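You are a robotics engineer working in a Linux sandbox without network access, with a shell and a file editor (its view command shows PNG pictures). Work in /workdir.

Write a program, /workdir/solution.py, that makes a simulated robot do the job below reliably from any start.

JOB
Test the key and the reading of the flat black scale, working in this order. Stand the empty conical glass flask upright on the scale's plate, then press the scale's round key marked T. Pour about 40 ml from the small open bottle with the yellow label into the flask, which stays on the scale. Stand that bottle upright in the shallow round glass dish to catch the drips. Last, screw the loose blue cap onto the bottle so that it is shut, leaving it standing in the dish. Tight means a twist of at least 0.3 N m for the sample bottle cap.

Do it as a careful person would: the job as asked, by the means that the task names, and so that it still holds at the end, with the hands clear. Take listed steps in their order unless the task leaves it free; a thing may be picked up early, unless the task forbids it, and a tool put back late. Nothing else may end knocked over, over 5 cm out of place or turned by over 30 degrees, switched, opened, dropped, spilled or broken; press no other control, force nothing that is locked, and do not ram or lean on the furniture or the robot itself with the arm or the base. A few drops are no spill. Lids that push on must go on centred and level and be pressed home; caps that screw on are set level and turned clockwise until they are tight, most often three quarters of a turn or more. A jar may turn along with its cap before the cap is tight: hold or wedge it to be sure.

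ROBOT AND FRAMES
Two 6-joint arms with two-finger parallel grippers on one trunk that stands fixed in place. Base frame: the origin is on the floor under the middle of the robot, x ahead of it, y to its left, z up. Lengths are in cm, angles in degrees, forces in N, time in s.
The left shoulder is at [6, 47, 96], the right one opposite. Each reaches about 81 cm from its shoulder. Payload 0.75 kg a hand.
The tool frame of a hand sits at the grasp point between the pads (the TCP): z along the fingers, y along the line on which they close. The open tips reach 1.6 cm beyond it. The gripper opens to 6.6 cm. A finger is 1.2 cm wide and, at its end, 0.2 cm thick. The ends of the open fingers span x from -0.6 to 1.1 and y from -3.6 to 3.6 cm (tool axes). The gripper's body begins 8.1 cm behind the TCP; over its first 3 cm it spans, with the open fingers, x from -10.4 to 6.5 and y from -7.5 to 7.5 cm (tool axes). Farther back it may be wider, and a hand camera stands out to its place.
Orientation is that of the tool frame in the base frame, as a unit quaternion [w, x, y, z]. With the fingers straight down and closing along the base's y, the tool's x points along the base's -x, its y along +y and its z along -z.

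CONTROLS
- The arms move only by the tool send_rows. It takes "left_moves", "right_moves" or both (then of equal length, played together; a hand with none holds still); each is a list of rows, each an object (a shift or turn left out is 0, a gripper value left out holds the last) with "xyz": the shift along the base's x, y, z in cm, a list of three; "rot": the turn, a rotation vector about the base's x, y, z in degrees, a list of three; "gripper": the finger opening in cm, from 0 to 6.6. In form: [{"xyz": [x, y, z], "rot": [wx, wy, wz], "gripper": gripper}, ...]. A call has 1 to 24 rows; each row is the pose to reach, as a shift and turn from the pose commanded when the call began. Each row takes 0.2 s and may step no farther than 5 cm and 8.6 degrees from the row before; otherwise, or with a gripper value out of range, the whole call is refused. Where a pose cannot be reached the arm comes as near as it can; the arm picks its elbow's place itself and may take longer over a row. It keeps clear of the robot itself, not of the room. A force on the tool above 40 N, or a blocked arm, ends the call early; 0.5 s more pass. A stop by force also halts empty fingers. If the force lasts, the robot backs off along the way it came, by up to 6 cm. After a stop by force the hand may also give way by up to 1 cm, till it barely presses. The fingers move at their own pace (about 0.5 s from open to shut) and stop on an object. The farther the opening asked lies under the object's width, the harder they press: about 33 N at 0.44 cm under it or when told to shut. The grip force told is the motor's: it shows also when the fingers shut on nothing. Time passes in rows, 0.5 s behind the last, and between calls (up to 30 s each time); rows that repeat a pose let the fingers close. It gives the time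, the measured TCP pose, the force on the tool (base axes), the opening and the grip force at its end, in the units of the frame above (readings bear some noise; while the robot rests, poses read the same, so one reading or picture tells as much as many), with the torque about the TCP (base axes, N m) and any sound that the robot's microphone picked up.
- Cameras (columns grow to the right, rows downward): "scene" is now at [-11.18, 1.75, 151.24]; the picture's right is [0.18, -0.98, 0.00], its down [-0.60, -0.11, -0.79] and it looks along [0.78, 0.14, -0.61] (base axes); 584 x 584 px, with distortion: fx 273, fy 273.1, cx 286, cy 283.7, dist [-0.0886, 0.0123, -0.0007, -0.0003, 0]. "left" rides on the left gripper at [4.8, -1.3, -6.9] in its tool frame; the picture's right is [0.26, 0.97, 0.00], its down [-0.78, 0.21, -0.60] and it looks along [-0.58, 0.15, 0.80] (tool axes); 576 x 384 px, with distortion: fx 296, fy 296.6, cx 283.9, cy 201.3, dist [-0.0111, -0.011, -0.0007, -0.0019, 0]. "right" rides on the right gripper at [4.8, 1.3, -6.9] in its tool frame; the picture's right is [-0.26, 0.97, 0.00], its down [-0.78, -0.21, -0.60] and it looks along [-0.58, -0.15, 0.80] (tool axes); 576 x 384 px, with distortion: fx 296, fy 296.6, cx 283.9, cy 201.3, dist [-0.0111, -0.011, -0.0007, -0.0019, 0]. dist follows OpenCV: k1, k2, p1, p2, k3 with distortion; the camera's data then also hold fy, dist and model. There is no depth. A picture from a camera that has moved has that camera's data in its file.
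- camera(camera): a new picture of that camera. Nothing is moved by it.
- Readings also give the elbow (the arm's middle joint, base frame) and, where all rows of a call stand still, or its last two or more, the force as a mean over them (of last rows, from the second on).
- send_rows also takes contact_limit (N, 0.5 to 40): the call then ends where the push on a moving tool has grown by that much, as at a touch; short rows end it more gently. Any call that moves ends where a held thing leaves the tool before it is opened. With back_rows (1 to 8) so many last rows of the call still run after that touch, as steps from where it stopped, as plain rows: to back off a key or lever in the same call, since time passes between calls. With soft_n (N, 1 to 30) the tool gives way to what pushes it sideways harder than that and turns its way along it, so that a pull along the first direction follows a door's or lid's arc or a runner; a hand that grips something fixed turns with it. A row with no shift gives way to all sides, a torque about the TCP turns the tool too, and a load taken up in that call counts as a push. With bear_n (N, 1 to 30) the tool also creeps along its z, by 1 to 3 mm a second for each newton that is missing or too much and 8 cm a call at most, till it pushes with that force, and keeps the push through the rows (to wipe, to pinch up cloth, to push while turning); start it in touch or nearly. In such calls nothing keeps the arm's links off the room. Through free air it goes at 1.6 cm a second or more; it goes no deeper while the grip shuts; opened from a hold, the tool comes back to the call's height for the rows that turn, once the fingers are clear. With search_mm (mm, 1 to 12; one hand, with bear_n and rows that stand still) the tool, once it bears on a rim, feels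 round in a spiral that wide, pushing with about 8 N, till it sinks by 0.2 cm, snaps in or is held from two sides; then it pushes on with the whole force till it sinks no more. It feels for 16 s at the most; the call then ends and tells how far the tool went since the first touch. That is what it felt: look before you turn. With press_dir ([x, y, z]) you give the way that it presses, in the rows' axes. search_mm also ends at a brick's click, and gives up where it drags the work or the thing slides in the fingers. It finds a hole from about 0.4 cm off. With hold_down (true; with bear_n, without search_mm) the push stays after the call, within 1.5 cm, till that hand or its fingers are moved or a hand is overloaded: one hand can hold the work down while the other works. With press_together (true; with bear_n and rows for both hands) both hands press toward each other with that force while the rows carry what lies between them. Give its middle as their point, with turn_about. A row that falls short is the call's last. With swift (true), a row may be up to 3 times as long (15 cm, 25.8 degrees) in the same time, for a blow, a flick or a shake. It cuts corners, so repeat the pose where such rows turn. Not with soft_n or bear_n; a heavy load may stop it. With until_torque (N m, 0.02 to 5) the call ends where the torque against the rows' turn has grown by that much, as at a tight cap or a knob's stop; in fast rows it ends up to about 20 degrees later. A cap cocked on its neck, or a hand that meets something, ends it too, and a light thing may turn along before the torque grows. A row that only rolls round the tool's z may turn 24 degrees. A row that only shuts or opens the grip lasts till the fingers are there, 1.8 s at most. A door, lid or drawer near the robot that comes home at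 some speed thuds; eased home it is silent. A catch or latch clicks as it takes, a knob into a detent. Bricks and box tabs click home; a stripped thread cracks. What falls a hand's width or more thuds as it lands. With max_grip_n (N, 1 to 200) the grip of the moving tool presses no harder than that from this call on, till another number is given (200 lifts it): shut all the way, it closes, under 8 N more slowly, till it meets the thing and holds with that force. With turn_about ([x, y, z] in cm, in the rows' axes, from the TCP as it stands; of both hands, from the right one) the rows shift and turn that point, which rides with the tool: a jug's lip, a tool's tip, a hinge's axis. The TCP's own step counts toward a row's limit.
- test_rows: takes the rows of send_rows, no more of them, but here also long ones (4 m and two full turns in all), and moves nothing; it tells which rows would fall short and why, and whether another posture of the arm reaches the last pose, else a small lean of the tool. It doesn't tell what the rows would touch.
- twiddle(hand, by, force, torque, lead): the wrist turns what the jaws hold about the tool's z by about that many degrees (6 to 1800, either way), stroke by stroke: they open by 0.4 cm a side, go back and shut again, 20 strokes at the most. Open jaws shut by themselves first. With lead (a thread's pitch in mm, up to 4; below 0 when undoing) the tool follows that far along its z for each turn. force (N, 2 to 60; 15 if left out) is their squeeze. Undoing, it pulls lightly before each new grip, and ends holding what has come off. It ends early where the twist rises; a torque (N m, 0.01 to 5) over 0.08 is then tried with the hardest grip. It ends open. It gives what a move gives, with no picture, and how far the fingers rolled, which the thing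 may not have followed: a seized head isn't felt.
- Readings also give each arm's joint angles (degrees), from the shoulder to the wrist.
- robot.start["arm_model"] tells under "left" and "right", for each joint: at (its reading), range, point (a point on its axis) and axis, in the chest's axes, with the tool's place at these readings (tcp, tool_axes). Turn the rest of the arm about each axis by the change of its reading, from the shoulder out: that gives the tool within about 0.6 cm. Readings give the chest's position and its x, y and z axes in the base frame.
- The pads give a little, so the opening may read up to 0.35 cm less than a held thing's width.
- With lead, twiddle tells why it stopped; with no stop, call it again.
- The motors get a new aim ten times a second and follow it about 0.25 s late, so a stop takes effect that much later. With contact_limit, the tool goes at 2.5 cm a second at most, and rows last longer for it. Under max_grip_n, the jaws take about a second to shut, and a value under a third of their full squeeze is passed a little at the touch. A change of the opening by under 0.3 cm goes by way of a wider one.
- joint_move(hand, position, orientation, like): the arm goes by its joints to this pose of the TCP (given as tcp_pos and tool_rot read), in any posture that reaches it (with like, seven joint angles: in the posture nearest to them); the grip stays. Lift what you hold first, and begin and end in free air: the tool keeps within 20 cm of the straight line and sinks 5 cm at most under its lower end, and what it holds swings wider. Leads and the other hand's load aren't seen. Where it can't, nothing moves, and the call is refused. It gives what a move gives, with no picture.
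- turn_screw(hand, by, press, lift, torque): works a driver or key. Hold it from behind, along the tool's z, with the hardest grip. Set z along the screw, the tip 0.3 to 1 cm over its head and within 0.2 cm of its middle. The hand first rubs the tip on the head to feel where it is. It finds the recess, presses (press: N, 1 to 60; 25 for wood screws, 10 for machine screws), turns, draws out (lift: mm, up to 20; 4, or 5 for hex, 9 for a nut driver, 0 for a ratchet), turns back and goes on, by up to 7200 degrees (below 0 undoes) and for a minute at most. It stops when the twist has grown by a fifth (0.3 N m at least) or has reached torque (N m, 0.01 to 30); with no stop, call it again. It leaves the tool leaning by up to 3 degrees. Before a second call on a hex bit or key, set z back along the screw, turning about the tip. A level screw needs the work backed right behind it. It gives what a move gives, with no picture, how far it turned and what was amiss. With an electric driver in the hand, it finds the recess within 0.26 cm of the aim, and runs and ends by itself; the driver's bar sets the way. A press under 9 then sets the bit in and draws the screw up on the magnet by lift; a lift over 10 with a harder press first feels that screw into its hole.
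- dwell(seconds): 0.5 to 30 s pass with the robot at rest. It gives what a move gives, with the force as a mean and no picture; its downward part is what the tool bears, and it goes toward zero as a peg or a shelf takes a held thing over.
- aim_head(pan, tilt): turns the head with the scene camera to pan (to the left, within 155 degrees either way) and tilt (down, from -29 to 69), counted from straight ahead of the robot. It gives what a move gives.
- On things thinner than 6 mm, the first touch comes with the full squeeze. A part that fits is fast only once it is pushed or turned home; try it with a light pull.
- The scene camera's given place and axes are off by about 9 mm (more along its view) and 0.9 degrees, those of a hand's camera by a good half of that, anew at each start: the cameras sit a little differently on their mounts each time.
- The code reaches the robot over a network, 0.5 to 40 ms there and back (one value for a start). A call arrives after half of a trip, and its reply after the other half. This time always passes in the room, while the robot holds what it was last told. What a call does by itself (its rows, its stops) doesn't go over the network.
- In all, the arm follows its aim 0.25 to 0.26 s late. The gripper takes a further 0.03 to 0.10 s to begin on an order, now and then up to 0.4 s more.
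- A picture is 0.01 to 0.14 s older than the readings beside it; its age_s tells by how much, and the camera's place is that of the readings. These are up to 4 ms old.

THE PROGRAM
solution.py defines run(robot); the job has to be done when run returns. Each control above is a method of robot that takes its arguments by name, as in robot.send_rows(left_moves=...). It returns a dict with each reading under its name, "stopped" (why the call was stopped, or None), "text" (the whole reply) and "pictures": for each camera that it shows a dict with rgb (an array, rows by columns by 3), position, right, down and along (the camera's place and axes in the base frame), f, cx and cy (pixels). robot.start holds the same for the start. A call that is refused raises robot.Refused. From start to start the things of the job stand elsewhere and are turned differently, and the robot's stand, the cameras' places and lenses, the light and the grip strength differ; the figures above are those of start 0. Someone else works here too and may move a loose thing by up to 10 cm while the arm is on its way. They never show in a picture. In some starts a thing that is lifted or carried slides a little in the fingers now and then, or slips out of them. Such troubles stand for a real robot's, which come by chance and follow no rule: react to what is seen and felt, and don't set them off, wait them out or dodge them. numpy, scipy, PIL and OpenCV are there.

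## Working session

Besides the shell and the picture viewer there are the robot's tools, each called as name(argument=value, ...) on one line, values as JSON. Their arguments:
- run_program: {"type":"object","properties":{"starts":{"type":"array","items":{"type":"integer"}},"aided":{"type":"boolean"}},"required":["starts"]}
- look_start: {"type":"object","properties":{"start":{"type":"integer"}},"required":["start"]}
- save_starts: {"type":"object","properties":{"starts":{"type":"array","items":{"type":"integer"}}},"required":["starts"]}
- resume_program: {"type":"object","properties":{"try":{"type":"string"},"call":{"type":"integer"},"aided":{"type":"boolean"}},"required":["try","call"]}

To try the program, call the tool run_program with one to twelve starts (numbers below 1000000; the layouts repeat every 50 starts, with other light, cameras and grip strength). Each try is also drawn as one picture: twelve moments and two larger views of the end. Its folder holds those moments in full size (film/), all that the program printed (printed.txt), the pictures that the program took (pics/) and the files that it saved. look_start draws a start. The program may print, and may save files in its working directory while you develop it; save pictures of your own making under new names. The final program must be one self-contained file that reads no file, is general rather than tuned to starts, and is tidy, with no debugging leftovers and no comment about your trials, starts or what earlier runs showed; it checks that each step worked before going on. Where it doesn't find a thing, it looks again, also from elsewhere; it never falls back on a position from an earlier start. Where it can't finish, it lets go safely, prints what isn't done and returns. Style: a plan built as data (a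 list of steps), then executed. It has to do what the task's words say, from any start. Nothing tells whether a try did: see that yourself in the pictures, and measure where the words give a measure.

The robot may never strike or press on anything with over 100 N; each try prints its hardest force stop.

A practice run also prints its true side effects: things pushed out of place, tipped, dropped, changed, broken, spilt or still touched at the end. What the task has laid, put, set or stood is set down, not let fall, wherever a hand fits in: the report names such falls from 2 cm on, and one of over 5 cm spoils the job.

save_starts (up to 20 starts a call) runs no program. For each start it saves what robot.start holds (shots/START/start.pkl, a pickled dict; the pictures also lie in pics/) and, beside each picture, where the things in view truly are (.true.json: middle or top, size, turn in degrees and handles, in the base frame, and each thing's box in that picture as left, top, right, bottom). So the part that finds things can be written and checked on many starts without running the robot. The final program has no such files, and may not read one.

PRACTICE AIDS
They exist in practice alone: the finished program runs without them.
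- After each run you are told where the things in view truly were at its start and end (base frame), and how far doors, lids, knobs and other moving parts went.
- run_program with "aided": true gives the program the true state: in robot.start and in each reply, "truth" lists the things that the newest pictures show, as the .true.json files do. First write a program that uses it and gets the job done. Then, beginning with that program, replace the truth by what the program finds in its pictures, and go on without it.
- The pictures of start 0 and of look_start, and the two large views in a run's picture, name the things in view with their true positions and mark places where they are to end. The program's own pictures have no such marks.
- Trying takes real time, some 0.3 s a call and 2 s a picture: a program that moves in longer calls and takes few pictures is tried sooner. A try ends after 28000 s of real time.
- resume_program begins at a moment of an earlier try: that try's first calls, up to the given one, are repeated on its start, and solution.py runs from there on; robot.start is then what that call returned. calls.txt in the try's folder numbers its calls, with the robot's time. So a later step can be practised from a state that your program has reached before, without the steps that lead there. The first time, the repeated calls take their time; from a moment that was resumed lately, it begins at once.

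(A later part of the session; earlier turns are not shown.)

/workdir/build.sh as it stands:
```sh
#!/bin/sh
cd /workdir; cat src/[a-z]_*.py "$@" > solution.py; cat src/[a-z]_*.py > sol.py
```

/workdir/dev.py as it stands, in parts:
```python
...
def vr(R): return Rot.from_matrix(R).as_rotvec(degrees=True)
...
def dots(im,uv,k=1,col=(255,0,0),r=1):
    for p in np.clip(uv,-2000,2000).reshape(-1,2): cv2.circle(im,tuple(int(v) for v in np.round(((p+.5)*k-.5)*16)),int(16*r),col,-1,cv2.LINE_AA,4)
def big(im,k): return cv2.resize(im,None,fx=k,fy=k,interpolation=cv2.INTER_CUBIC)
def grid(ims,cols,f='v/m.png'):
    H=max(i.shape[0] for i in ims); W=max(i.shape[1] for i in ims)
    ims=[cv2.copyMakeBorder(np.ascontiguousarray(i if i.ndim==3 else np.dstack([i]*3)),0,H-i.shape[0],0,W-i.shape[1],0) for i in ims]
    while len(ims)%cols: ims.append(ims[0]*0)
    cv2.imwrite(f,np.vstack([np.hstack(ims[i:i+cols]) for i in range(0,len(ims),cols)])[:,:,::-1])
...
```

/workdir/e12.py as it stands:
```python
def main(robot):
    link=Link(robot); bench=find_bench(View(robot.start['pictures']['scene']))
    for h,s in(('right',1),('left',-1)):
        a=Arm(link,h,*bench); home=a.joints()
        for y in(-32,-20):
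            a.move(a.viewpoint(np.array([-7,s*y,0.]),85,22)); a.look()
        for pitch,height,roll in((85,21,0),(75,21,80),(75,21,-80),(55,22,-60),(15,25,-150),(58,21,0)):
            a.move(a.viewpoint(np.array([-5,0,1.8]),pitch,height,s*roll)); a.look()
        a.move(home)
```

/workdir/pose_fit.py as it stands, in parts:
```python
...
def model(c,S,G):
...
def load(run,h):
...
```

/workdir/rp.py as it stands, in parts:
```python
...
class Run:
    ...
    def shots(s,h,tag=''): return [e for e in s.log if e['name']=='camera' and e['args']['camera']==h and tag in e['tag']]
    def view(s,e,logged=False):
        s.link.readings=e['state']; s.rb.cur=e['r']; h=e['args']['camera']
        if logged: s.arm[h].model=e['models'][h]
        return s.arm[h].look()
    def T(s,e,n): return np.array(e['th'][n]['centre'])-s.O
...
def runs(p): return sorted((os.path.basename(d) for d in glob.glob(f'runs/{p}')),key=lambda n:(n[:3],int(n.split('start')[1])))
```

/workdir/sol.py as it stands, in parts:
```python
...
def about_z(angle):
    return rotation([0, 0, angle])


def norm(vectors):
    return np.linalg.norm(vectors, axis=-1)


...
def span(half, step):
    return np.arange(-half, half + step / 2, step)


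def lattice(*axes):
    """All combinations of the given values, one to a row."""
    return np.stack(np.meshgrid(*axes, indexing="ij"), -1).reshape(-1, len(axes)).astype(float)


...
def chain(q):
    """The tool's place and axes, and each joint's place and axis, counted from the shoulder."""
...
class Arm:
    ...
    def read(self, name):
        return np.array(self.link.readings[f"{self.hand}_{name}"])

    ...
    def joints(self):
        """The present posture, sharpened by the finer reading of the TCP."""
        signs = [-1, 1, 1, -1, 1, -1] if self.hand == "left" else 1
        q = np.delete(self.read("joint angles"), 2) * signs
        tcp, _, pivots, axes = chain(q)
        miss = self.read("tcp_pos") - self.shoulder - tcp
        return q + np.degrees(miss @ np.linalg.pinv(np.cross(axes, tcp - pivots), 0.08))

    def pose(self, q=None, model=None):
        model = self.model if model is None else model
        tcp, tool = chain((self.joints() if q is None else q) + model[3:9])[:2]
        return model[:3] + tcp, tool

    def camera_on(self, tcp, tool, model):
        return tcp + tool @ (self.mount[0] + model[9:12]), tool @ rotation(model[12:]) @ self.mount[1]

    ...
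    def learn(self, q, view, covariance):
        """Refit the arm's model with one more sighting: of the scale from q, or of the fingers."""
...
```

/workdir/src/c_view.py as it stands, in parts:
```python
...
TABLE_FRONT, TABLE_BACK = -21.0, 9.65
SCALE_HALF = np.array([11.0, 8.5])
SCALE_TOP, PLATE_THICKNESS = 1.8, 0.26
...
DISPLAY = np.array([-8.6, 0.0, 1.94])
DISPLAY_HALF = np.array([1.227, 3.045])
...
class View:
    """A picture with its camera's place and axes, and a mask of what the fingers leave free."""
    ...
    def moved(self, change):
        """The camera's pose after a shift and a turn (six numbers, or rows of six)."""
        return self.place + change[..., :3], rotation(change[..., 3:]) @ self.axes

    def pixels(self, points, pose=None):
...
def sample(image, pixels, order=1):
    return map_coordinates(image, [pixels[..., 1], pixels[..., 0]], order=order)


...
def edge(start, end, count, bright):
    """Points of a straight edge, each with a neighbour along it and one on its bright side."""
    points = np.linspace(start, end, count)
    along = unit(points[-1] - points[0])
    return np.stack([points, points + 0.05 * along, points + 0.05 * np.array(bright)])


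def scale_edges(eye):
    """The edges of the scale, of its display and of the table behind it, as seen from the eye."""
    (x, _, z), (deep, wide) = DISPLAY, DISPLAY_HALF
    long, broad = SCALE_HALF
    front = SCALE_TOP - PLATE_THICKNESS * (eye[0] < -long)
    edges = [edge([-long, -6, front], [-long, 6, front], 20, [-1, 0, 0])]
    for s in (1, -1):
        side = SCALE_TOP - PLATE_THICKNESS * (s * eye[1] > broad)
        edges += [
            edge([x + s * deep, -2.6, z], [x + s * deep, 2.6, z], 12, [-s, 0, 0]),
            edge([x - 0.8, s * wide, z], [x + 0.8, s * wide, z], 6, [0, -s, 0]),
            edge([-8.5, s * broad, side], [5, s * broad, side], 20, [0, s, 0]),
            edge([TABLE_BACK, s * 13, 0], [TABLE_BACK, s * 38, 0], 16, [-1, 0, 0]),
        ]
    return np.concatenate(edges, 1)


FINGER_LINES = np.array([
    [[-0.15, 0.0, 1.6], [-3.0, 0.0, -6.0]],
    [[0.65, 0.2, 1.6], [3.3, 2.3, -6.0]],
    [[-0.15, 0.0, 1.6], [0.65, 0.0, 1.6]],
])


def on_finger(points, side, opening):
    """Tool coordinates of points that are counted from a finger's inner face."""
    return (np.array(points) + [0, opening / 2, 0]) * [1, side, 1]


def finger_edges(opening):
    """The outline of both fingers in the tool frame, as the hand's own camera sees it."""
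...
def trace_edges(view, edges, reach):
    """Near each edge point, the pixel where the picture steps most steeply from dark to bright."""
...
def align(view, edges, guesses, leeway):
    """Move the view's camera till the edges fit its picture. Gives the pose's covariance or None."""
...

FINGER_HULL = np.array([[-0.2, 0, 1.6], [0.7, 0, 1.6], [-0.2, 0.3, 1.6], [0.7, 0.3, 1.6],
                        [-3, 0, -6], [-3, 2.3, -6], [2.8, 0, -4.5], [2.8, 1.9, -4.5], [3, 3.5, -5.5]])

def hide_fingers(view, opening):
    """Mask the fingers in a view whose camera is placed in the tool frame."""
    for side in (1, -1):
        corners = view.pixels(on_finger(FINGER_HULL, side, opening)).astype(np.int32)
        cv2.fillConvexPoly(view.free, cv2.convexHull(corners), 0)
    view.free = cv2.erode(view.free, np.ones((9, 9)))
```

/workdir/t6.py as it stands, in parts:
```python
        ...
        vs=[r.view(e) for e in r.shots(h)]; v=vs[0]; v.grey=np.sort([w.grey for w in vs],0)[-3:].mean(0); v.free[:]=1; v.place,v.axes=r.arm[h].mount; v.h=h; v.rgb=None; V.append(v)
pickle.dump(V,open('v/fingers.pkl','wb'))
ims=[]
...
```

View /workdir/v/m.png

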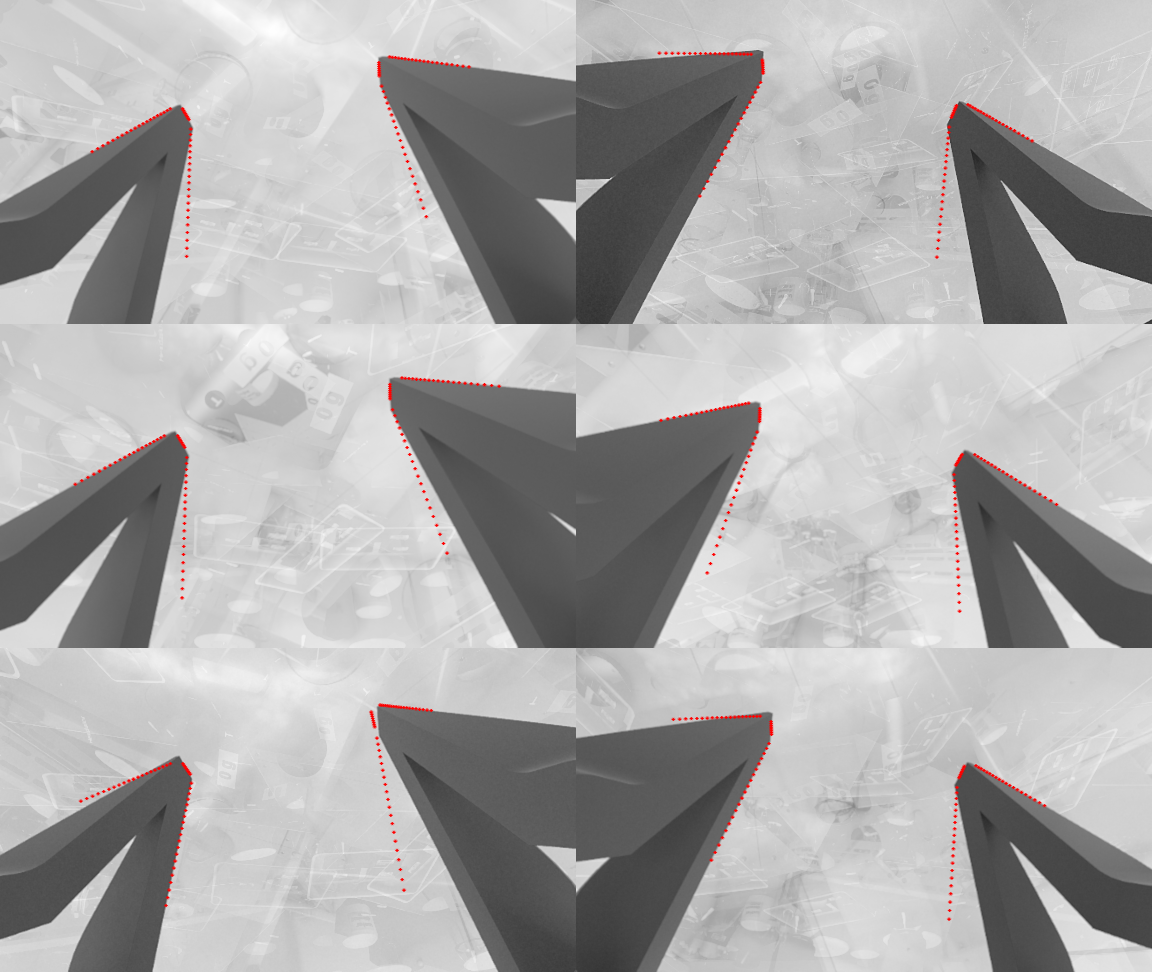

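```bash
cd /workdir && cat > t7.py <<'EOF'
from rp import *
from scipy.ndimage import distance_transform_edt as edt
V=pickle.load(open('v/fingers.pkl','rb')); n=len(V)
for v in V:
    m=cv2.GaussianBlur(v.grey,(0,0),1)>90; v.sdf=(edt(m)-edt(~m)).astype(np.float32); v.p0=(v.place,v.axes)
def lines(g): return np.array([[[g[0],g[1],g[10]],[g[2],g[3],-6]],[[g[4],g[5],g[10]],[g[6],g[7],-6]],[[g[0],g[8],g[10]],[g[4],g[9],g[10]]]])
g0=np.array([-.15,0,-3,.3,.65,.2,3.3,2.3,0,0,1.6]); sg=np.array([.3,.1,.5,.5,.3,.1,.5,.5,.05,.05,.1])
sd=np.repeat([.35,.35],3)
sp=np.zeros((n*102+11,n*6+11))
for i in range(n): sp[i*102:i*102+102,:11]=1; sp[i*102:i*102+102,11+6*i:17+6*i]=1
sp[-11:,:11]=1
def res(x,fine):
    sol.FINGER_LINES=lines(x[:11]); E=sol.finger_edges(6.59); o=[]
    for v,c in zip(V,x[11:].reshape(n,6)):
        uv=v.pixels(E[0],v.moved(c))
        o+=[((uv-v.tr[0])*v.tr[1]).sum(1)*v.tr[2]/.4 if fine else sol.sample(v.sdf.astype(float),np.clip(uv,0,[575,383]))/2,c/sd]
    return np.concatenate(o+[(x[:11]-g0)/sg])
x=least_squares(res,np.r_[g0,np.zeros(6*n)],args=(0,),jac_sparsity=sp,max_nfev=60).x
for W in(4,2):
    sol.FINGER_LINES=lines(x[:11]); E=sol.finger_edges(6.59)
    for v,c in zip(V,x[11:].reshape(n,6)): v.place,v.axes=v.moved(c); v.tr=sol.trace_edges(v,E,W); v.place,v.axes=v.p0
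    o=least_squares(res,x,args=(1,),max_nfev=8); x=o.x
print(lines(x[:11]).round(3).tolist(),np.sqrt((o.fun**2).mean())*.4); X=x[11:].reshape(n,6); print(X[::2].mean(0),X[1::2].mean(0),X.std(0)); print(X[:8])
print(np.sqrt(np.diag(np.linalg.inv(o.jac.T@o.jac)))[:17])
EOF
time python3 t7.py
```

```text
[[[-0.155, -0.028, 1.581], [-2.826, 0.691, -6.0]], [[0.805, 0.219, 1.581], [2.37, 3.364, -6.0]], [[-0.155, -0.03, 1.581], [0.805, -0.023, 1.581]]] 0.1363564826618064
[ 0.12  0.01 -0.24 -0.12 -0.01  0.04] [-0.11  0.13  0.26 -0.07  0.01 -0.19] [0.28 0.26 0.52 0.42 0.24 0.28]
[[-0.02  0.14 -0.15  0.56 -0.29 -0.31]
 [-0.04  0.15 -0.33  0.28 -0.44 -0.1 ]
 [-0.36 -0.09  0.44 -0.22  0.11 -0.19]
 [ 0.27 -0.27  0.52 -0.48  0.49  0.07]
 [-0.01  0.13 -0.16 -0.12  0.04  0.15]
 [ 0.16 -0.27 -0.06  0.09  0.2  -0.37]
 [ 0.27  0.06 -0.09  0.12 -0.08 -0.3 ]
 [-0.19  0.54  0.3  -0.18 -0.09 -0.38]]
[0.08 0.03 0.1  0.04 0.08 0.04 0.08 0.09 0.03 0.03 0.07 0.07 0.02 0.07 0.11 0.12 0.07]
real	0m7.832s
user	0m8.714s
sys	0m0.195s
```

```bash
cd /workdir && python3 - <<'EOF'
s=open('src/c_view.py').read()
a=s.index('FINGER_LINES = '); b=s.index('def on_finger')
s=s[:a]+'''FINGER_LINES = np.array([
    [[-0.155, -0.03, 1.58], [-2.83, 0.69, -6.0]],
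    [[0.805, 0.22, 1.58], [2.37, 3.36, -6.0]],
    [[-0.155, -0.03, 1.58], [0.805, -0.025, 1.58]],
])
FINGER_HULL = np.vstack([*FINGER_LINES, [[-2.8, 3.4, -6], [2.4, 0.7, -5], [3.3, 2.5, -5.2]]])


'''+s[b:]
a=s.rindex('FINGER_HULL = '); b=s.index('def hide_fingers'); s=s[:a]+s[b:]
open('src/c_view.py','w').write(s)
EOF
./build.sh devtail.py e12.py; cat > t8.py <<'EOF'
from rp import *
ims=[]; A=[]
for n in runs('020_*'):
    r=Run(n)
    for h in('right','left'):
        a=r.arm[h]; S=r.shots(h)[2:]; t=time.process_time()
        vs=[r.view(e) for e in S]; v=vs[0]; v.grey=np.sort([w.grey for w in vs],0)[-2:].mean(0); v.free[:]=1; v.place,v.axes=a.mount
        s=sol.span(1.4,.2); c=sol.align(v,sol.finger_edges(6.59),sol.lattice(s,s,s,[0],[0],[0]),np.repeat([.5,.4],3)); a.learn(None,v,c); o=[]
        for e in S:
            v=r.view(e); E=sol.scale_edges(v.place); wide=len(a.sightings)<2; s=sol.span(7 if wide else 4,.5)
            c=sol.align(v,E,sol.lattice(s,s,[0],[0],[0],sol.span(6,3)),np.repeat([2.,4],3))
            o.append('%d/%d'%v.info[:2]+('!' if c is None else ''))
            if c is not None: a.learn(a.joints(),v,c)
            if c is None or (n.endswith('33') and h=='right'):
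                im=v.rgb.astype(np.uint8); im[v.free==0,1]+=50; dots(im,v.pixels(E[0])); dots(im,v.info[4][v.info[6]],col=(0,255,255)); ims.append(big(im,.6))
        res=[]
        for q,p,R,w in a.sightings[1:]:
            p1,R1=a.camera_on(*a.pose(q),a.model); X=sol.DISPLAY; res.append(np.linalg.norm(p1+R1@((X-p)@R)-X))
        print(n[9:],h[0],*o,(a.model[3:9]).round(1),np.array(res),'%.1f'%(time.process_time()-t)); a.link=None; A.append((a,r.O))
grid(ims[:12],4); pickle.dump(A,open('v/arms.pkl','wb'))
EOF
python3 t8.py
```

```text
0 r 89/112 106/108 63/70 80/103 94/115 86/100 [-0.1 -0.7 -0.4 -3.6  1.4 -0.5] [0.25 1.48 1.42 0.58 0.98 0.4 ] 1.0
0 l 107/110 110/111 61/74 85/106 89/111 94/118 [ 0.8 -2.2 -0.4  1.6  2.5  3.3] [0.59 0.54 0.47 0.44 0.39 0.94] 0.9
1 r 112/115 107/110 72/82 80/98 85/104 86/99 [-0.2 -2.1 -0.4 -3.5  1.2 -1.7] [0.65 0.45 0.41 0.87 0.18 0.43] 1.0
1 l 87/115 96/97 64/88 81/105 96/123 86/111 [ 0.2 -0.4 -0.6  4.2  0.3  0.8] [0.48 1.66 1.01 0.39 0.15 0.39] 1.0
12 r 89/106 93/95 61/75 83/105 83/116 93/113 [-1.5 -1.3 -0.1  1.8  1.  -1.1] [0.29 1.41 1.17 0.61 1.12 0.21] 1.0
12 l 85/104 87/90 64/83 84/95 97/116 79/105 [-0.1 -0.5 -0.5  1.8 -3.1 -4. ] [0.86 1.33 0.82 0.29 0.69 0.46] 1.0
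13 r 110/110 113/114 70/83 83/103 87/113 84/99 [-2.3 -2.2 -0.7  0.4  2.8 -0.8] [1.1  1.04 0.6  0.43 0.41 0.58] 0.9
13 l 72/96 67/90 61/83 73/105! 85/111 86/108 [ 0.4 -0.5 -0.4  2.7  2.4  0.5] [1.04 1.07 0.65 0.87 0.99] 0.9
21 r 107/107 92/93 65/77 72/98 70/101! 72/89 [-3.7 -0.4 -0.2  4.7  3.5 -2.8] [0.17 0.2  0.2  1.21 2.09] 0.9
21 l 62/81 80/80 61/72 74/98 83/109 74/94 [ 0.1 -0.5 -0.5  2.  -0.3 -0.2] [1.14 1.04 1.02 0.7  0.77 0.91] 1.0
26 r 79/114! 104/105 55/88! 80/101 89/114 76/106 [-0.9 -0.8 -0.4 -5.1  2.8 -2.1] [1.57 0.19 0.27 0.86] 0.9
26 l 104/114 90/97 77/78 70/90 79/110 71/100 [ 0.7 -1.9  0.1  1.   1.4  3.4] [0.27 0.23 0.53 0.79 0.34 1.26] 0.9
27 r 96/111 93/93 65/77 95/101 105/114 77/95 [ 0.1  0.2 -0.3 -0.5 -0.5  0.3] [0.33 1.3  0.77 1.04 1.57 0.79] 0.9
27 l 109/109 101/103 66/78 88/111 87/110 80/102 [ 0.5 -2.1 -0.6  2.1  1.9 -2. ] [0.54 0.48 0.43 0.98 0.56 0.92] 0.9
33 r 93/102 101/101 57/81 87/102 85/116 94/103 [ 1.5 -0.7 -0.  -2.3  1.2 -1.1] [0.26 0.31 0.3  1.31 1.99 0.26] 0.9
33 l 97/105 90/95 70/84 88/103 83/111 97/117 [ 2.3 -1.6 -0.2 -3.4  2.6 -0.8] [0.53 0.42 0.61 0.7  0.25 0.93] 0.9
35 r 114/115 107/110 70/85 83/105 78/100 83/100 [-1.2 -1.8 -0.2 -2.5  1.7 -1.8] [0.74 0.57 0.45 1.04 0.32 0.66] 0.9
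35 l 83/107 105/106 63/87 80/96 86/110 89/107 [ 1.6 -0.1 -0.6 -0.7  0.6 -0.3] [0.32 1.67 0.96 1.84 0.46 0.6 ] 0.9
37 r 77/104 67/68 55/59 74/94 79/97 77/96 [-0.3 -0.9 -0.1 -2.2  0.6 -1.4] [1.02 1.59 0.29 0.47 1.47 0.47] 0.9
37 l 106/107 91/94 53/63 84/105 93/115 78/98 [-0.2 -2.7 -0.5  1.1  3.4  0.9] [0.41 0.39 0.47 0.97 0.64 1.34] 0.9
```

View /workdir/v/m.png

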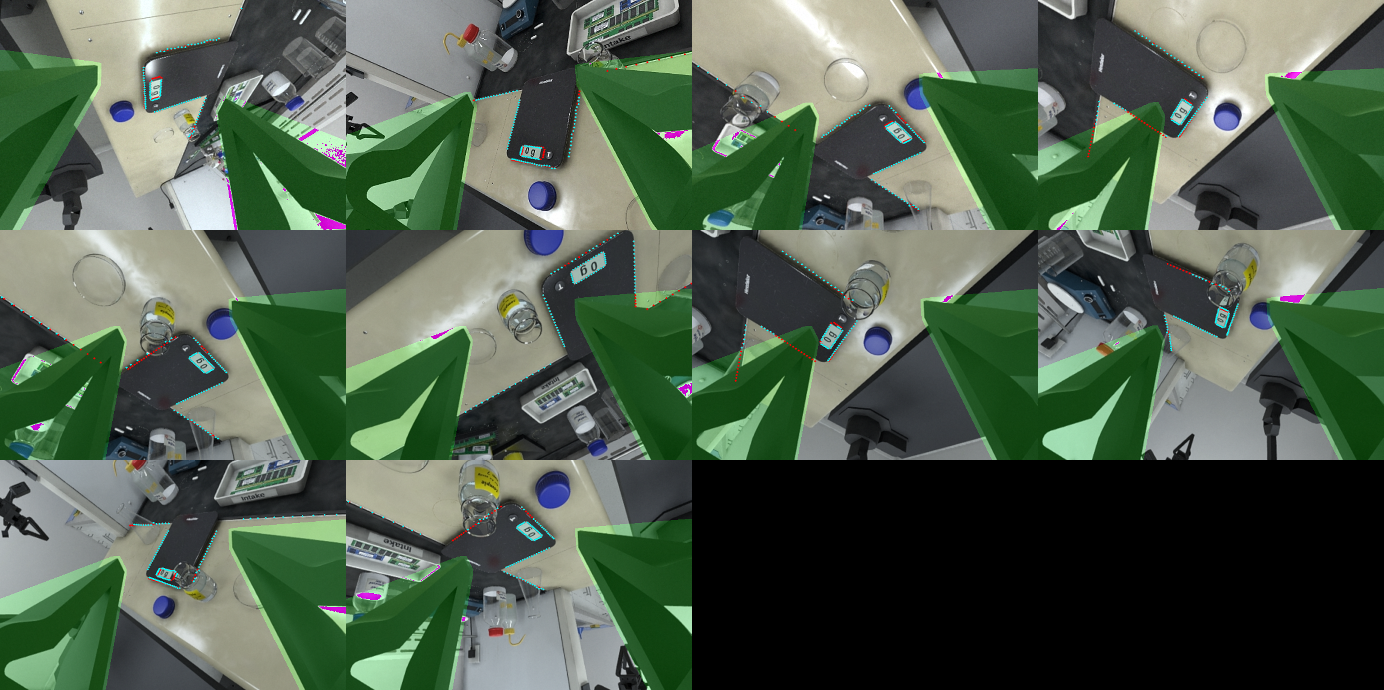

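```bash
cd /workdir && cat > t9.py <<'EOF'
from rp import *
A=pickle.load(open('v/arms.pkl','rb'))
r=Run('020_start0'); a=r.arm['right']
for e in r.shots('right')[2:]:
    v=r.view(e); w=sol.View(e['r']['pictures']['right']); print(v.place+r.bench[0]-w.place,vr(v.axes@w.axes.T),a.joints())
for a,O in A[:10]:
    print(a.hand,a.model[9:])
    m=np.zeros(15); m[:3]=a.shoulder-O; _,mp,mR,_=a.sightings[0]
    for q,p,R,w in a.sightings[1:]:
        Rt=R@mR.T; pt=p-Rt@mp; p0,R0=a.pose(q,m); _,_,pv,ax=sol.chain(q); dw=(pt-19.98*Rt[:,2])-(p0-19.98*R0[:,2]); Z=sol.about_z(q[0])
        print('  ',q.round(),'wrist',dw@Z,'rot(unrolled tool)',vr(Rt@R0.T)@R0@sol.about_z(-q[5]),'tcp',(pt-p0)@Z)
EOF
python3 t9.py
```

```text
[-0.04 -0.01 -0.02] [ 0.07 -0.07  0.  ] [52.75 12.47 64.75 -0.02 98.08  0.  ]
[-0.05  0.01  0.01] [ 0.04 -0.    0.01] [56.31 12.1  65.21 -0.2  87.21 80.2 ]
[-0.02 -0.01  0.03] [ 0.   -0.13  0.01] [ 45.19  13.09  65.46   0.4   86.88 -80.3 ]
[-0.01  0.    0.  ] [ 0.04 -0.    0.01] [ 44.18 -10.94  97.34   0.09  58.23 -60.5 ]
[ 0.02 -0.02  0.01] [-0.04 -0.1  -0.02] [  39.03  -38.47  133.92   -2.3     9.21 -147.9 ]
[-0.05 -0.01  0.01] [ 0.03 -0.03  0.02] [54.09 -5.51 93.3  -0.   60.6   0.2 ]
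right [-0.07  0.11 -0.14  0.67 -0.12 -0.24]
   [53. 12. 65. -0. 98.  0.] wrist [ 1.31  1.78 -0.92] rot(unrolled tool) [ 3.63  0.11 -0.08] tcp [ 1.27  0.52 -0.88]
   [56. 12. 65. -0. 87. 80.] wrist [0.32 0.47 0.29] rot(unrolled tool) [ 2.19  0.61 -0.93] tcp [ 0.12 -0.3   0.26]
   [ 45.  13.  65.   0.  87. -80.] wrist [4.13 6.24 2.91] rot(unrolled tool) [ 9.51  6.   -1.99] tcp [2.08 2.9  2.75]
   [ 44. -11.  97.   0.  58. -60.] wrist [ 1.61  4.1  -0.31] rot(unrolled tool) [ 4.76  0.6  -2.07] tcp [ 1.43  2.44 -0.36]
   [  39.  -38.  134.   -2.    9. -148.] wrist [ 1.75  4.81 -0.58] rot(unrolled tool) [ 2.38  0.63 -4.88] tcp [ 1.69  3.96 -0.72]
   [54. -6. 93. -0. 61.  0.] wrist [ 1.71  1.71 -1.01] rot(unrolled tool) [ 3.16  0.16 -1.92] tcp [ 1.67  0.6  -1.  ]
left [-0.06  0.22 -0.32  0.16 -0.2  -0.12]
   [-47.  12.  65.  -0.  98.  -0.] wrist [-0.16 -0.19  0.38] rot(unrolled tool) [-0.89 -0.25  2.65] tcp [-0.07  0.11  0.39]
   [-51.  12.  65.   1.  87. -81.] wrist [-0.04 -0.3   0.47] rot(unrolled tool) [-0.88 -0.09  2.74] tcp [-0.    0.01  0.49]
   [-39.  13.  65.   0.  87.  80.] wrist [ 0.68 -2.59  1.02] rot(unrolled tool) [-3.96  0.8   3.33] tcp [ 0.44 -1.2   1.01]
   [-38. -25. 109.   0.  61.  60.] wrist [ 0.55 -4.    0.47] rot(unrolled tool) [-4.38  0.1   3.53] tcp [ 0.52 -2.47  0.53]
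   [-31. -38. 134.  -0.   9. 150.] wrist [ 0.47 -3.09 -0.32] rot(unrolled tool) [-1.59 -0.35  5.17] tcp [ 0.5  -2.54 -0.18]
   [-48. -20. 107.  -0.  61.   0.] wrist [ 1.06 -1.37 -1.  ] rot(unrolled tool) [-1.99 -0.8   3.31] tcp [ 1.31 -0.68 -0.83]
right [-0.39 -0.16  0.45  0.02  0.3  -0.09]
   [47. 12. 65.  0. 98. -0.] wrist [-0.15  1.2   0.2 ] rot(unrolled tool) [ 3.03 -1.3  -1.23] tcp [0.31 0.14 0.26]
   [52. 12. 65. -1. 87. 80.] wrist [0.17 1.48 0.27] rot(unrolled tool) [ 3.15 -1.06 -1.54] tcp [0.53 0.39 0.42]
   [ 38.   9.  70.   0.  86. -80.] wrist [1.   2.82 0.44] rot(unrolled tool) [ 4.82  0.06 -2.24] tcp [0.99 1.14 0.51]
   [ 36. -35. 117.   0.  63. -60.] wrist [ 0.73  3.95 -0.63] rot(unrolled tool) [ 4.88 -1.68 -2.97] tcp [ 1.2   2.27 -0.21]
   [  30.  -38.  134.    3.    9. -153.] wrist [-0.09  3.45 -0.64] rot(unrolled tool) [ 1.11 -2.1  -6.2 ] tcp [0.08 3.06 0.07]
   [ 49. -29. 114.   0.  63.  -0.] wrist [ 0.76  1.62 -0.86] rot(unrolled tool) [ 3.12 -1.78 -3.01] tcp [ 1.3   0.55 -0.49]
left [ 0.23 -0.25  0.52 -0.59  0.7   0.04]
   [-57.  12.  65.   0.  98.   0.] wrist [ 1.39 -2.65 -0.92] rot(unrolled tool) [-4.53 -1.1   0.16] tcp [ 1.77 -1.07 -0.82]
   [-61.  13.  65.   0.  87. -80.] wrist [-0.06 -0.82  0.19] rot(unrolled tool) [-2.48 -0.82  1.6 ] tcp [0.23 0.04 0.29]
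   [-50.  12.  65.  -0.  88.  80.] wrist [ 1.14 -5.03  1.09] rot(unrolled tool) [-7.55  0.38  1.98] tcp [ 1.02 -2.4   1.22]
   [-49. -10.  96.   1.  58.  60.] wrist [ 1.32 -4.06 -0.06] rot(unrolled tool) [-4.54 -0.49  2.57] tcp [ 1.45 -2.48  0.13]
   [-43. -38. 134.  -3.   9. 154.] wrist [ 1.07 -4.02 -0.17] rot(unrolled tool) [-1.33 -0.61  5.47] tcp [ 1.12 -3.55  0.04]
   [-58.  -5.  92.  -0.  61.   0.] wrist [ 1.73 -2.77 -0.78] rot(unrolled tool) [-4.04 -0.83  2.38] tcp [ 1.97 -1.37 -0.58]
right [-0.07  0.11 -0.15  0.08  0.25  0.17]
   [44. 12. 65. -0. 99.  0.] wrist [ 0.56  0.39 -0.81] rot(unrolled tool) [-1.46 -0.64  0.01] tcp [ 0.78  0.9  -0.78]
   [47. 12. 65. -0. 87. 80.] wrist [-0.23 -1.04  0.42] rot(unrolled tool) [-2.69  0.09  0.07] tcp [-0.26 -0.1   0.43]
   [ 37.  13.  65.   0.  88. -80.] wrist [0.96 2.27 1.6 ] rot(unrolled tool) [ 1.21  1.31 -0.33] tcp [0.51 1.84 1.5 ]
   [ 36.  -7.  93.  -0.  58. -60.] wrist [ 0.59  2.72 -0.46] rot(unrolled tool) [ 0.94 -0.45  1.48] tcp [ 0.71  2.39 -0.37]
   [  30.  -38.  134.    4.    9. -155.] wrist [ 0.84  4.04 -0.89] rot(unrolled tool) [ 2.75 -0.79  0.31] tcp [ 0.88  3.06 -0.7 ]
   [45. -1. 89. -0. 61.  0.] wrist [ 0.57  0.32 -0.81] rot(unrolled tool) [-0.88 -0.57  1.09] tcp [ 0.74  0.63 -0.7 ]
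left [ 0.12 -0.27 -0.04 -0.13  0.24 -0.4 ]
   [-45.  12.  67.  -0.  97.   0.] wrist [-0.38 -1.66 -1.5 ] rot(unrolled tool) [-1.63 -5.28 -3.24] tcp [ 1.43 -1.04 -1.26]
   [-48.  12.  65.   0.  87. -80.] wrist [-0.9  -1.01  0.58] rot(unrolled tool) [-0.53 -3.61 -3.57] tcp [ 0.29 -0.79  0.96]
   [-38.  13.  65.   0.  87.  80.] wrist [ 0.07 -3.37  1.06] rot(unrolled tool) [-3.26 -2.7  -3.51] tcp [ 0.93 -2.21  1.34]
   [-37.  -5.  90.  -0.  59.  60.] wrist [-0.42 -3.72 -0.06] rot(unrolled tool) [-2.85 -4.06 -3.19] tcp [ 0.66 -2.69  0.81]
   [-31. -38. 134.  -1.   9. 151.] wrist [-0.18 -3.31 -0.7 ] rot(unrolled tool) [-0.48 -4.41 -1.6 ] tcp [ 0.14 -3.09  0.79]
   [-46.   0.  87.   0.  61.   0.] wrist [-0.36 -1.44 -1.08] rot(unrolled tool) [-0.9  -4.78 -2.59] tcp [ 1.01 -1.09 -0.15]
right [ 0.26 -0.04 -0.07  0.2   0.03 -0.2 ]
   [53. 12. 65.  0. 98.  0.] wrist [-0.35 -0.38  0.42] rot(unrolled tool) [-1.02 -0.58  0.87] tcp [-0.15 -0.03  0.44]
   [57. 12. 65. -0. 87. 80.] wrist [-0.2  -0.21  0.52] rot(unrolled tool) [-0.8  -0.35  1.17] tcp [-0.08  0.07  0.55]
   [ 44.  13.  65.   0.  87. -80.] wrist [1.94 1.53 1.34] rot(unrolled tool) [1.23 2.11 0.18] tcp [1.22 1.1  1.17]
   [ 44. -23. 108.  -0.  59. -60.] wrist [0.97 3.81 0.16] rot(unrolled tool) [ 2.96 -0.2   1.21] tcp [1.01 2.78 0.22]
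   [  37.  -38.  134.    4.    9. -154.] wrist [0.62 4.01 0.05] rot(unrolled tool) [ 2.68 -0.44 -0.84] tcp [0.63 3.07 0.15]
   [ 54. -17. 105.   0.  61.  -0.] wrist [ 1.25  1.47 -0.73] rot(unrolled tool) [ 1.04 -0.76  1.73] tcp [ 1.47  1.1  -0.59]
left [-0.21  0.56  0.32 -0.39  0.14 -0.44]
   [-53.  12.  64.  -0.  99.   0.] wrist [1.46 2.55 0.3 ] rot(unrolled tool) [0.27 1.99 0.73] tcp [0.77 2.46 0.26]
   [-57.  12.  65.   0.  87. -80.] wrist [1.88 2.35 0.98] rot(unrolled tool) [ 0.39  2.85 -0.16] tcp [0.92 2.21 0.74]
   [-45.  13.  65.   0.  87.  80.] wrist [ 0.36 -4.83  0.99] rot(unrolled tool) [-8.59  1.02  2.03] tcp [ 0.01 -1.84  1.13]
   [-37. -38. 134.  -0.   9. 151.] wrist [ 1.15 -3.41  0.25] rot(unrolled tool) [-1.84  1.6   4.1 ] tcp [ 0.99 -2.76 -0.27]
   [-54. -18. 105.   0.  61.   0.] wrist [ 1.94 -1.88 -0.66] rot(unrolled tool) [-3.57  1.36  1.21] tcp [ 1.53 -0.63 -0.86]
right [ 0.27 -0.28 -1.07  0.18 -0.07  0.21]
   [56. 12. 65. -0. 98. -0.] wrist [-0.15 -2.27  0.67] rot(unrolled tool) [-4.34  2.53 -0.18] tcp [-1.03 -0.76  0.68]
   [60. 12. 64. -0. 87. 80.] wrist [-0.12 -2.2   0.78] rot(unrolled tool) [-4.17  2.6   0.74] tcp [-1.   -0.74  0.6 ]
   [ 46.   2.  79.   0.  84. -80.] wrist [-0.   -3.56  0.3 ] rot(unrolled tool) [-5.94  2.71  1.55] tcp [-0.92 -1.48  0.18]
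   [ 45. -38. 118.  -0.  65. -60.] wrist [1.32 3.55 1.68] rot(unrolled tool) [1.71 3.54 1.81] tcp [0.28 2.97 1.  ]
   [ 57. -36. 119.   0.  65.   0.] wrist [ 1.73  0.21 -0.56] rot(unrolled tool) [-1.7   2.2   2.56] tcp [ 1.07  0.82 -0.93]
left [-0.1   0.43  0.27 -0.08  0.38 -0.5 ]
   [-62.  12.  65.  -0.  98.  -0.] wrist [ 0.25  2.46 -0.3 ] rot(unrolled tool) [ 1.25 -1.76  1.02] tcp [ 0.85  2.02 -0.24]
   [-66.  12.  65.   0.  87. -80.] wrist [-0.13 -0.65  0.39] rot(unrolled tool) [-1.2  -1.16 -0.26] tcp [ 0.26 -0.23  0.5 ]
   [-54.  13.  65.   0.  87.  80.] wrist [ 2.43 -4.49  1.82] rot(unrolled tool) [-6.7   2.47  1.92] tcp [ 1.59 -2.15  1.77]
   [-53. -22. 107.  -0.  59.  60.] wrist [ 1.4  -3.68  0.23] rot(unrolled tool) [-3.78 -0.39  0.39] tcp [ 1.49 -2.37  0.34]
   [-47. -38. 134.   4.   9. 146.] wrist [ 0.98 -3.87  0.57] rot(unrolled tool) [-1.94 -0.12  2.9 ] tcp [ 0.99 -3.2   0.68]
   [-63. -16. 104.  -1.  61.   1.] wrist [ 1.74 -2.06 -0.76] rot(unrolled tool) [-2.67 -1.04  0.07] tcp [ 2.03 -1.13 -0.56]
```

```bash
cd /workdir && cat > t10.py <<'EOF'
from rp import *
r=Run('020_start13'); a=r.arm['right']; ims=[]
for e in r.shots('right')[4:8]:
    v=r.view(e); E=sol.scale_edges(v.place); s=sol.span(7,.5)
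    c=sol.align(v,E,sol.lattice(s,s,[0],[0],[0],sol.span(6,3)),np.repeat([2.,4],3)); print(v.info[:4])
    im=big(v.rgb.astype(np.uint8),4); dots(im,v.pixels(E[0]),4,r=2); dots(im,v.info[4][v.info[6]],4,col=(0,100,255),r=1.5); u=(v.pixels(np.array([[-6,0,1.8]]))[0]*4).astype(int)
    ims.append(im[max(u[1]-250,0):u[1]+250,u[0]-350:u[0]+350])
grid(ims,2)
EOF
python3 t10.py
```

```text
(np.int64(67), np.int64(81), np.float64(0.18124409144315407), array([ 1.34,  1.55,  1.43, -2.13,  0.61,  1.25]))
(np.int64(82), np.int64(104), np.float64(0.2737246335874601), array([-0.18,  2.23,  0.2 , -0.95, -1.39, -0.94]))
(np.int64(86), np.int64(112), np.float64(0.17459901649037216), array([-0.19,  2.58,  0.44, -1.26, -1.21, -0.71]))
(np.int64(84), np.int64(99), np.float64(0.16264281276845932), array([ 0.73,  1.28, -0.79,  0.56, -0.72, -0.31]))
```

View /workdir/v/m.png

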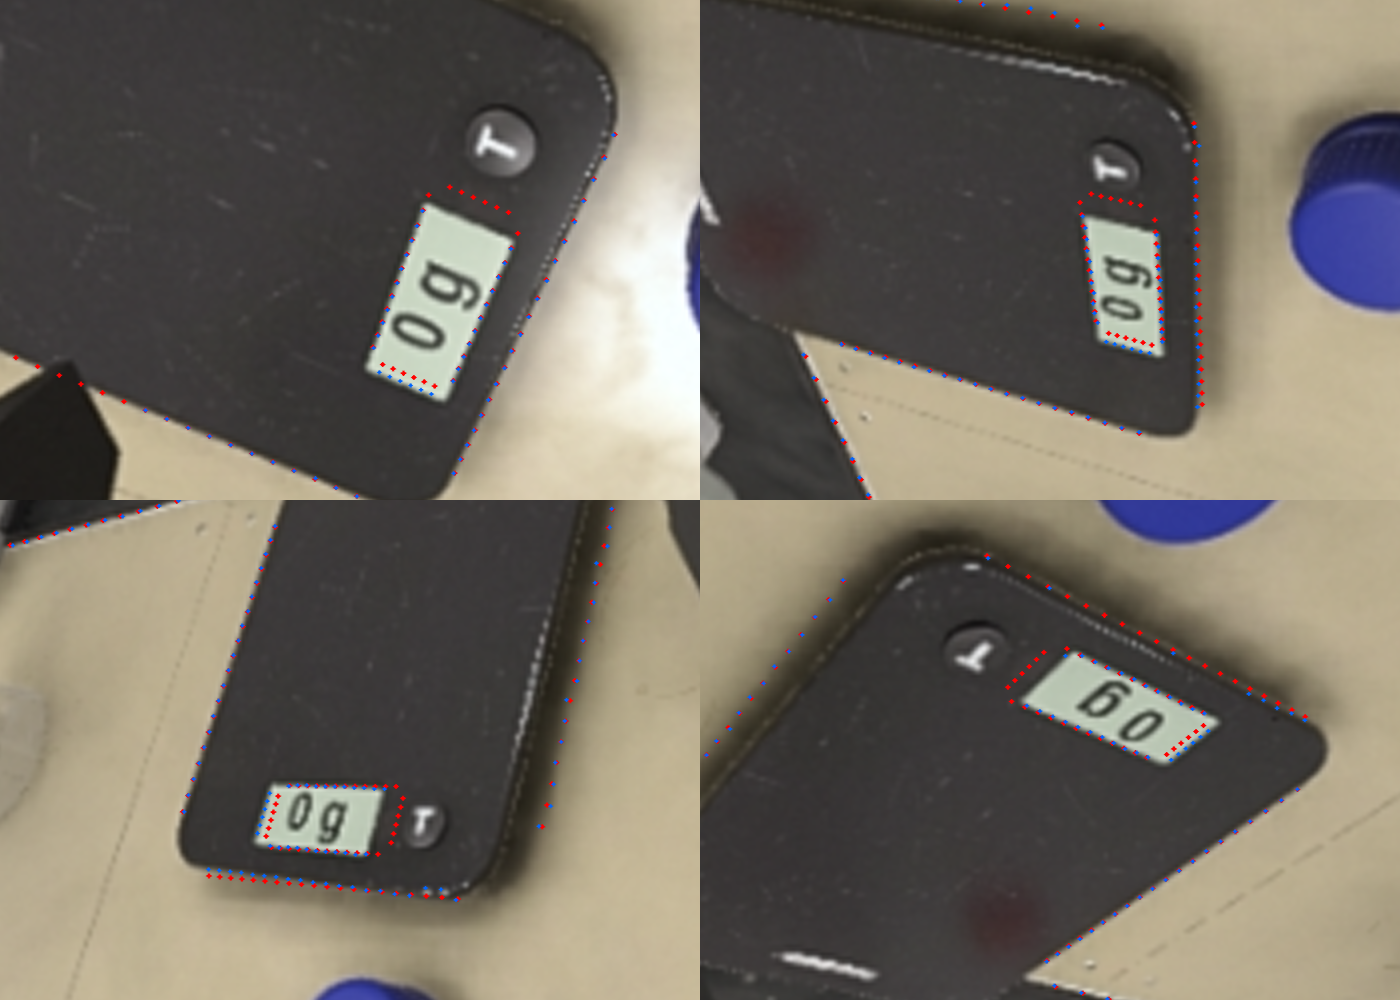

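```bash
cd /workdir && python3 - <<'EOF'
s=open('src/c_view.py').read()
a=s.index('def scale_edges'); b=s.index('FINGER_LINES = ')
s=s[:a]+'''def scale_edges(eye):
    """Edges of the display, the table's back and the plate, less those seen against its shadow."""
    (x, _, z), (deep, wide), (long, broad) = DISPLAY, DISPLAY_HALF, SCALE_HALF
    edges = []
    if eye[0] > -long - 3:
        edges.append(edge([-long, -6, SCALE_TOP], [-long, 6, SCALE_TOP], 16, [-1, 0, 0]))
    for s in (1, -1):
        edges += [edge([x + s * deep, -2.6, z], [x + s * deep, 2.6, z], 12, [-s, 0, 0]),
                  edge([x - 0.8, s * wide, z], [x + 0.8, s * wide, z], 8, [0, -s, 0]),
                  edge([TABLE_BACK, s * 13, 0], [TABLE_BACK, s * 38, 0], 16, [-1, 0, 0])]
        if s * eye[1] < broad + 3:
            edges.append(edge([-8.5, s * broad, SCALE_TOP], [6, s * broad, SCALE_TOP], 24, [0, s, 0]))
    return np.concatenate(edges, 1)


'''+s[b:]
open('src/c_view.py','w').write(s)
EOF
./build.sh devtail.py e12.py; python3 t8.py; python3 t9.py | sed -n 7,34p
```

```text
0 r 83/83 76/78 48/48 81/81 93/93 89/89 [ 1.2 -0.1  0.1 -2.3  0.4 -0. ] [0.1  0.07 0.35 0.1  0.23 0.03] 0.9
0 l 82/86 100/101 70/70 80/80 89/89 86/90 [-0.7 -0.2  0.1  1.1 -0.1  2.1] [0.05 0.11 0.13 0.07 0.15 0.08] 0.8
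1 r 103/106 96/99 80/80 81/81 80/80 86/86 [ 1.5 -0.1  0.  -3.3 -1.3 -0.2] [0.06 0.13 0.15 0.27 0.34 0.11] 0.9
1 l 82/88 81/82 72/72 82/82 91/93 82/86 [-1.4 -0.4  0.   2.8 -0.6  0.3] [0.16 0.08 0.16 0.29 0.24 0.22] 0.9
12 r 82/82 86/88 49/49 82/82 91/94 90/90 [-0.3 -0.3  0.2  2.8  0.1 -0.5] [0.09 0.1  0.06 0.07 0.23 0.05] 0.8
12 l 84/85 88/91 52/52 79/81 91/93 82/84 [-1.  -0.1 -0.2  0.9 -3.5 -4.4] [0.15 0.15 0.14 0.14 0.34 0.08] 0.9
13 r 86/86 105/106 76/76 81/81 90/91 84/88 [ 0.1 -0.4  0.1  0.9 -0.1  1. ] [0.04 0.12 0.15 0.36 0.21 0.11] 0.8
13 l 66/69 100/100 68/68 77/81 87/89 83/88 [-1.   0.2  0.1  2.4  1.  -0.7] [1.21 0.24 0.37 0.07 0.11 0.03] 0.9
21 r 96/96 82/83 75/75 78/78 94/96 86/86 [ 0.1 -0.4 -0.2  4.1  2.9  0.6] [0.08 0.14 0.24 0.09 0.27 0.24] 1.0
21 l 82/84 90/90 75/76 72/75 81/84 82/83 [-0.9 -0.3  0.1  1.4 -1.  -1.1] [0.03 0.13 0.12 0.26 0.15 0.2 ] 1.0
26 r 83/89 78/79 72/72 81/81 89/90 81/85 [ 1.8 -0.1 -0.  -4.1  0.5 -0.6] [0.14 0.04 0.11 0.15 0.09 0.13] 0.8
26 l 98/107 87/96 74/76 74/75 90/95 80/82 [-0.9 -0.4  0.3  1.2 -0.5  1.9] [0.02 0.14 0.09 0.46 0.15 0.33] 0.9
27 r 84/84 82/82 58/58 81/81 92/92 88/88 [ 0.5 -0.2 -0.   0.2  0.   0.5] [0.13 0.09 0.11 0.16 0.12 0.09] 0.8
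27 l 85/85 95/97 72/72 82/82 84/86 84/88 [-1.  -0.3  0.2  1.9 -0.8 -3.2] [0.11 0.17 0.07 0.24 0.27 0.15] 0.8
33 r 84/87 72/72 69/70 75/80 88/92 85/88 [ 1.2 -0.3  0.  -2.   0.9 -1.1] [0.06 0.04 0.25 0.3  0.21 0.15] 0.8
33 l 91/95 84/89 76/76 81/81 96/96 86/89 [ 0.6 -0.3  0.1 -3.7  0.8 -2.2] [0.05 0.1  0.2  0.1  0.11 0.21] 0.9
35 r 104/105 98/100 75/75 82/82 78/78 86/86 [ 0.9 -0.   0.2 -2.1 -0.4 -0. ] [0.04 0.11 0.05 0.06 0.08 0.08] 0.9
35 l 79/81 71/72 75/75 73/75 85/89 78/82 [ 0.  -0.2  0.1 -2.2 -0.1 -0.7] [0.03 0.17 0.19 0.16 0.31 0.07] 0.8
37 r 77/83 74/75 44/44! 78/81 85/88 81/85 [ 1.1 -0.3  0.2 -0.8 -0.4 -1.2] [0.23 0.19 0.46 0.49 0.12] 0.8
37 l 76/78 90/93 35/45! 77/79 84/88 81/88 [-0.4 -0.1  0.1  0.7  0.7  0.6] [0.09 0.08 0.12 0.16 0.14] 0.8
right [-0.02  0.16 -0.14  0.55 -0.37 -0.29]
   [53. 12. 65. -0. 98.  0.] wrist [ 0.2   0.25 -0.11] rot(unrolled tool) [ 2.16  0.12 -1.  ] tcp [ 0.16 -0.51 -0.1 ]
   [56. 12. 65. -0. 87. 80.] wrist [0.28 0.4  0.12] rot(unrolled tool) [ 2.19  0.44 -1.09] tcp [ 0.13 -0.36  0.1 ]
   [ 45.  13.  65.   0.  87. -80.] wrist [ 0.06  0.35 -0.53] rot(unrolled tool) [ 1.66 -0.2  -0.84] tcp [ 0.13 -0.22 -0.5 ]
   [ 44. -11.  97.   0.  58. -60.] wrist [ 0.27  0.09 -0.2 ] rot(unrolled tool) [ 1.21  0.12 -2.36] tcp [ 0.24 -0.34 -0.21]
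   [  39.  -38.  134.   -2.    9. -148.] wrist [ 0.47 -0.09 -0.28] rot(unrolled tool) [-0.87  0.27 -2.73] tcp [ 0.44  0.21 -0.39]
   [54. -6. 93. -0. 61.  0.] wrist [ 0.16 -0.02 -0.06] rot(unrolled tool) [ 1.29  0.16 -2.26] tcp [ 0.12 -0.47 -0.08]
left [-0.02  0.14 -0.33  0.36 -0.48 -0.04]
   [-47.  12.  65.  -0.  98.  -0.] wrist [-0.17 -0.13  0.38] rot(unrolled tool) [-0.82 -0.26  2.69] tcp [-0.07  0.16  0.39]
   [-51.  12.  65.   1.  87. -81.] wrist [-0.02 -0.3   0.49] rot(unrolled tool) [-0.87 -0.06  2.72] tcp [0.01 0.   0.51]
   [-39.  13.  65.   0.  87.  80.] wrist [-0.04 -0.19  0.51] rot(unrolled tool) [-1.04 -0.02  2.87] tcp [-0.02  0.17  0.52]
   [-38. -25. 109.   0.  61.  60.] wrist [-0.08  0.11  0.24] rot(unrolled tool) [-0.41 -0.22  3.3 ] tcp [-0.01  0.25  0.29]
   [-31. -38. 134.  -0.   9. 150.] wrist [-0.02  0.25  0.36] rot(unrolled tool) [0.61 0.02 3.45] tcp [-0.02  0.03  0.35]
   [-48. -20. 107.  -0.  61.   0.] wrist [-0.23  0.06  0.37] rot(unrolled tool) [-0.42 -0.3   3.27] tcp [-0.14  0.21  0.43]
right [-0.35 -0.06  0.44 -0.23  0.12 -0.19]
   [47. 12. 65.  0. 98. -0.] wrist [-0.14  1.19  0.21] rot(unrolled tool) [ 3.02 -1.27 -1.22] tcp [0.31 0.14 0.28]
   [52. 12. 65. -1. 87. 80.] wrist [0.18 1.48 0.28] rot(unrolled tool) [ 3.15 -1.05 -1.53] tcp [0.53 0.39 0.42]
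   [ 38.   9.  70.   0.  86. -80.] wrist [-0.63  1.25 -0.05] rot(unrolled tool) [ 3.06 -1.95 -1.41] tcp [0.03 0.19 0.16]
   [ 36. -35. 117.   0.  63. -60.] wrist [-0.09  0.31 -0.14] rot(unrolled tool) [ 1.61 -1.62 -3.13] tcp [ 0.37 -0.24  0.21]
   [  30.  -38.  134.    3.    9. -153.] wrist [-0.18  0.32 -0.34] rot(unrolled tool) [-1.08 -1.61 -3.84] tcp [-0.05  0.69  0.22]
   [ 49. -29. 114.   0.  63.  -0.] wrist [-0.23  0.42 -0.01] rot(unrolled tool) [ 1.81 -1.6  -3.15] tcp [ 0.26 -0.2   0.31]
left [ 0.26 -0.28  0.51 -0.55  0.42  0.08]
   [-57.  12.  65.   0.  98.   0.] wrist [-0.09 -0.67 -0.15] rot(unrolled tool) [-2.72 -1.32  1.36] tcp [ 0.38  0.27 -0.08]
   [-61.  13.  65.   0.  87. -80.] wrist [-0.04 -0.78  0.06] rot(unrolled tool) [-2.5  -0.91  1.69] tcp [0.27 0.08 0.17]
   [-50.  12.  65.  -0.  88.  80.] wrist [-0.16 -0.77  0.15] rot(unrolled tool) [-2.41 -1.04  1.54] tcp [0.2  0.06 0.26]
   [-49. -10.  96.   1.  58.  60.] wrist [-0.01 -0.68 -0.39] rot(unrolled tool) [-1.64 -1.4   2.96] tcp [ 0.39 -0.13 -0.09]
   [-43. -38. 134.  -3.   9. 154.] wrist [ 0.11 -0.28 -0.38] rot(unrolled tool) [ 1.06 -0.93  3.64] tcp [ 0.18 -0.64 -0.06]
   [-58.  -5.  92.  -0.  61.   0.] wrist [-0.03 -0.5  -0.3 ] rot(unrolled tool) [-1.77 -1.33  2.99] tcp [ 0.37  0.11 -0.03]
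```

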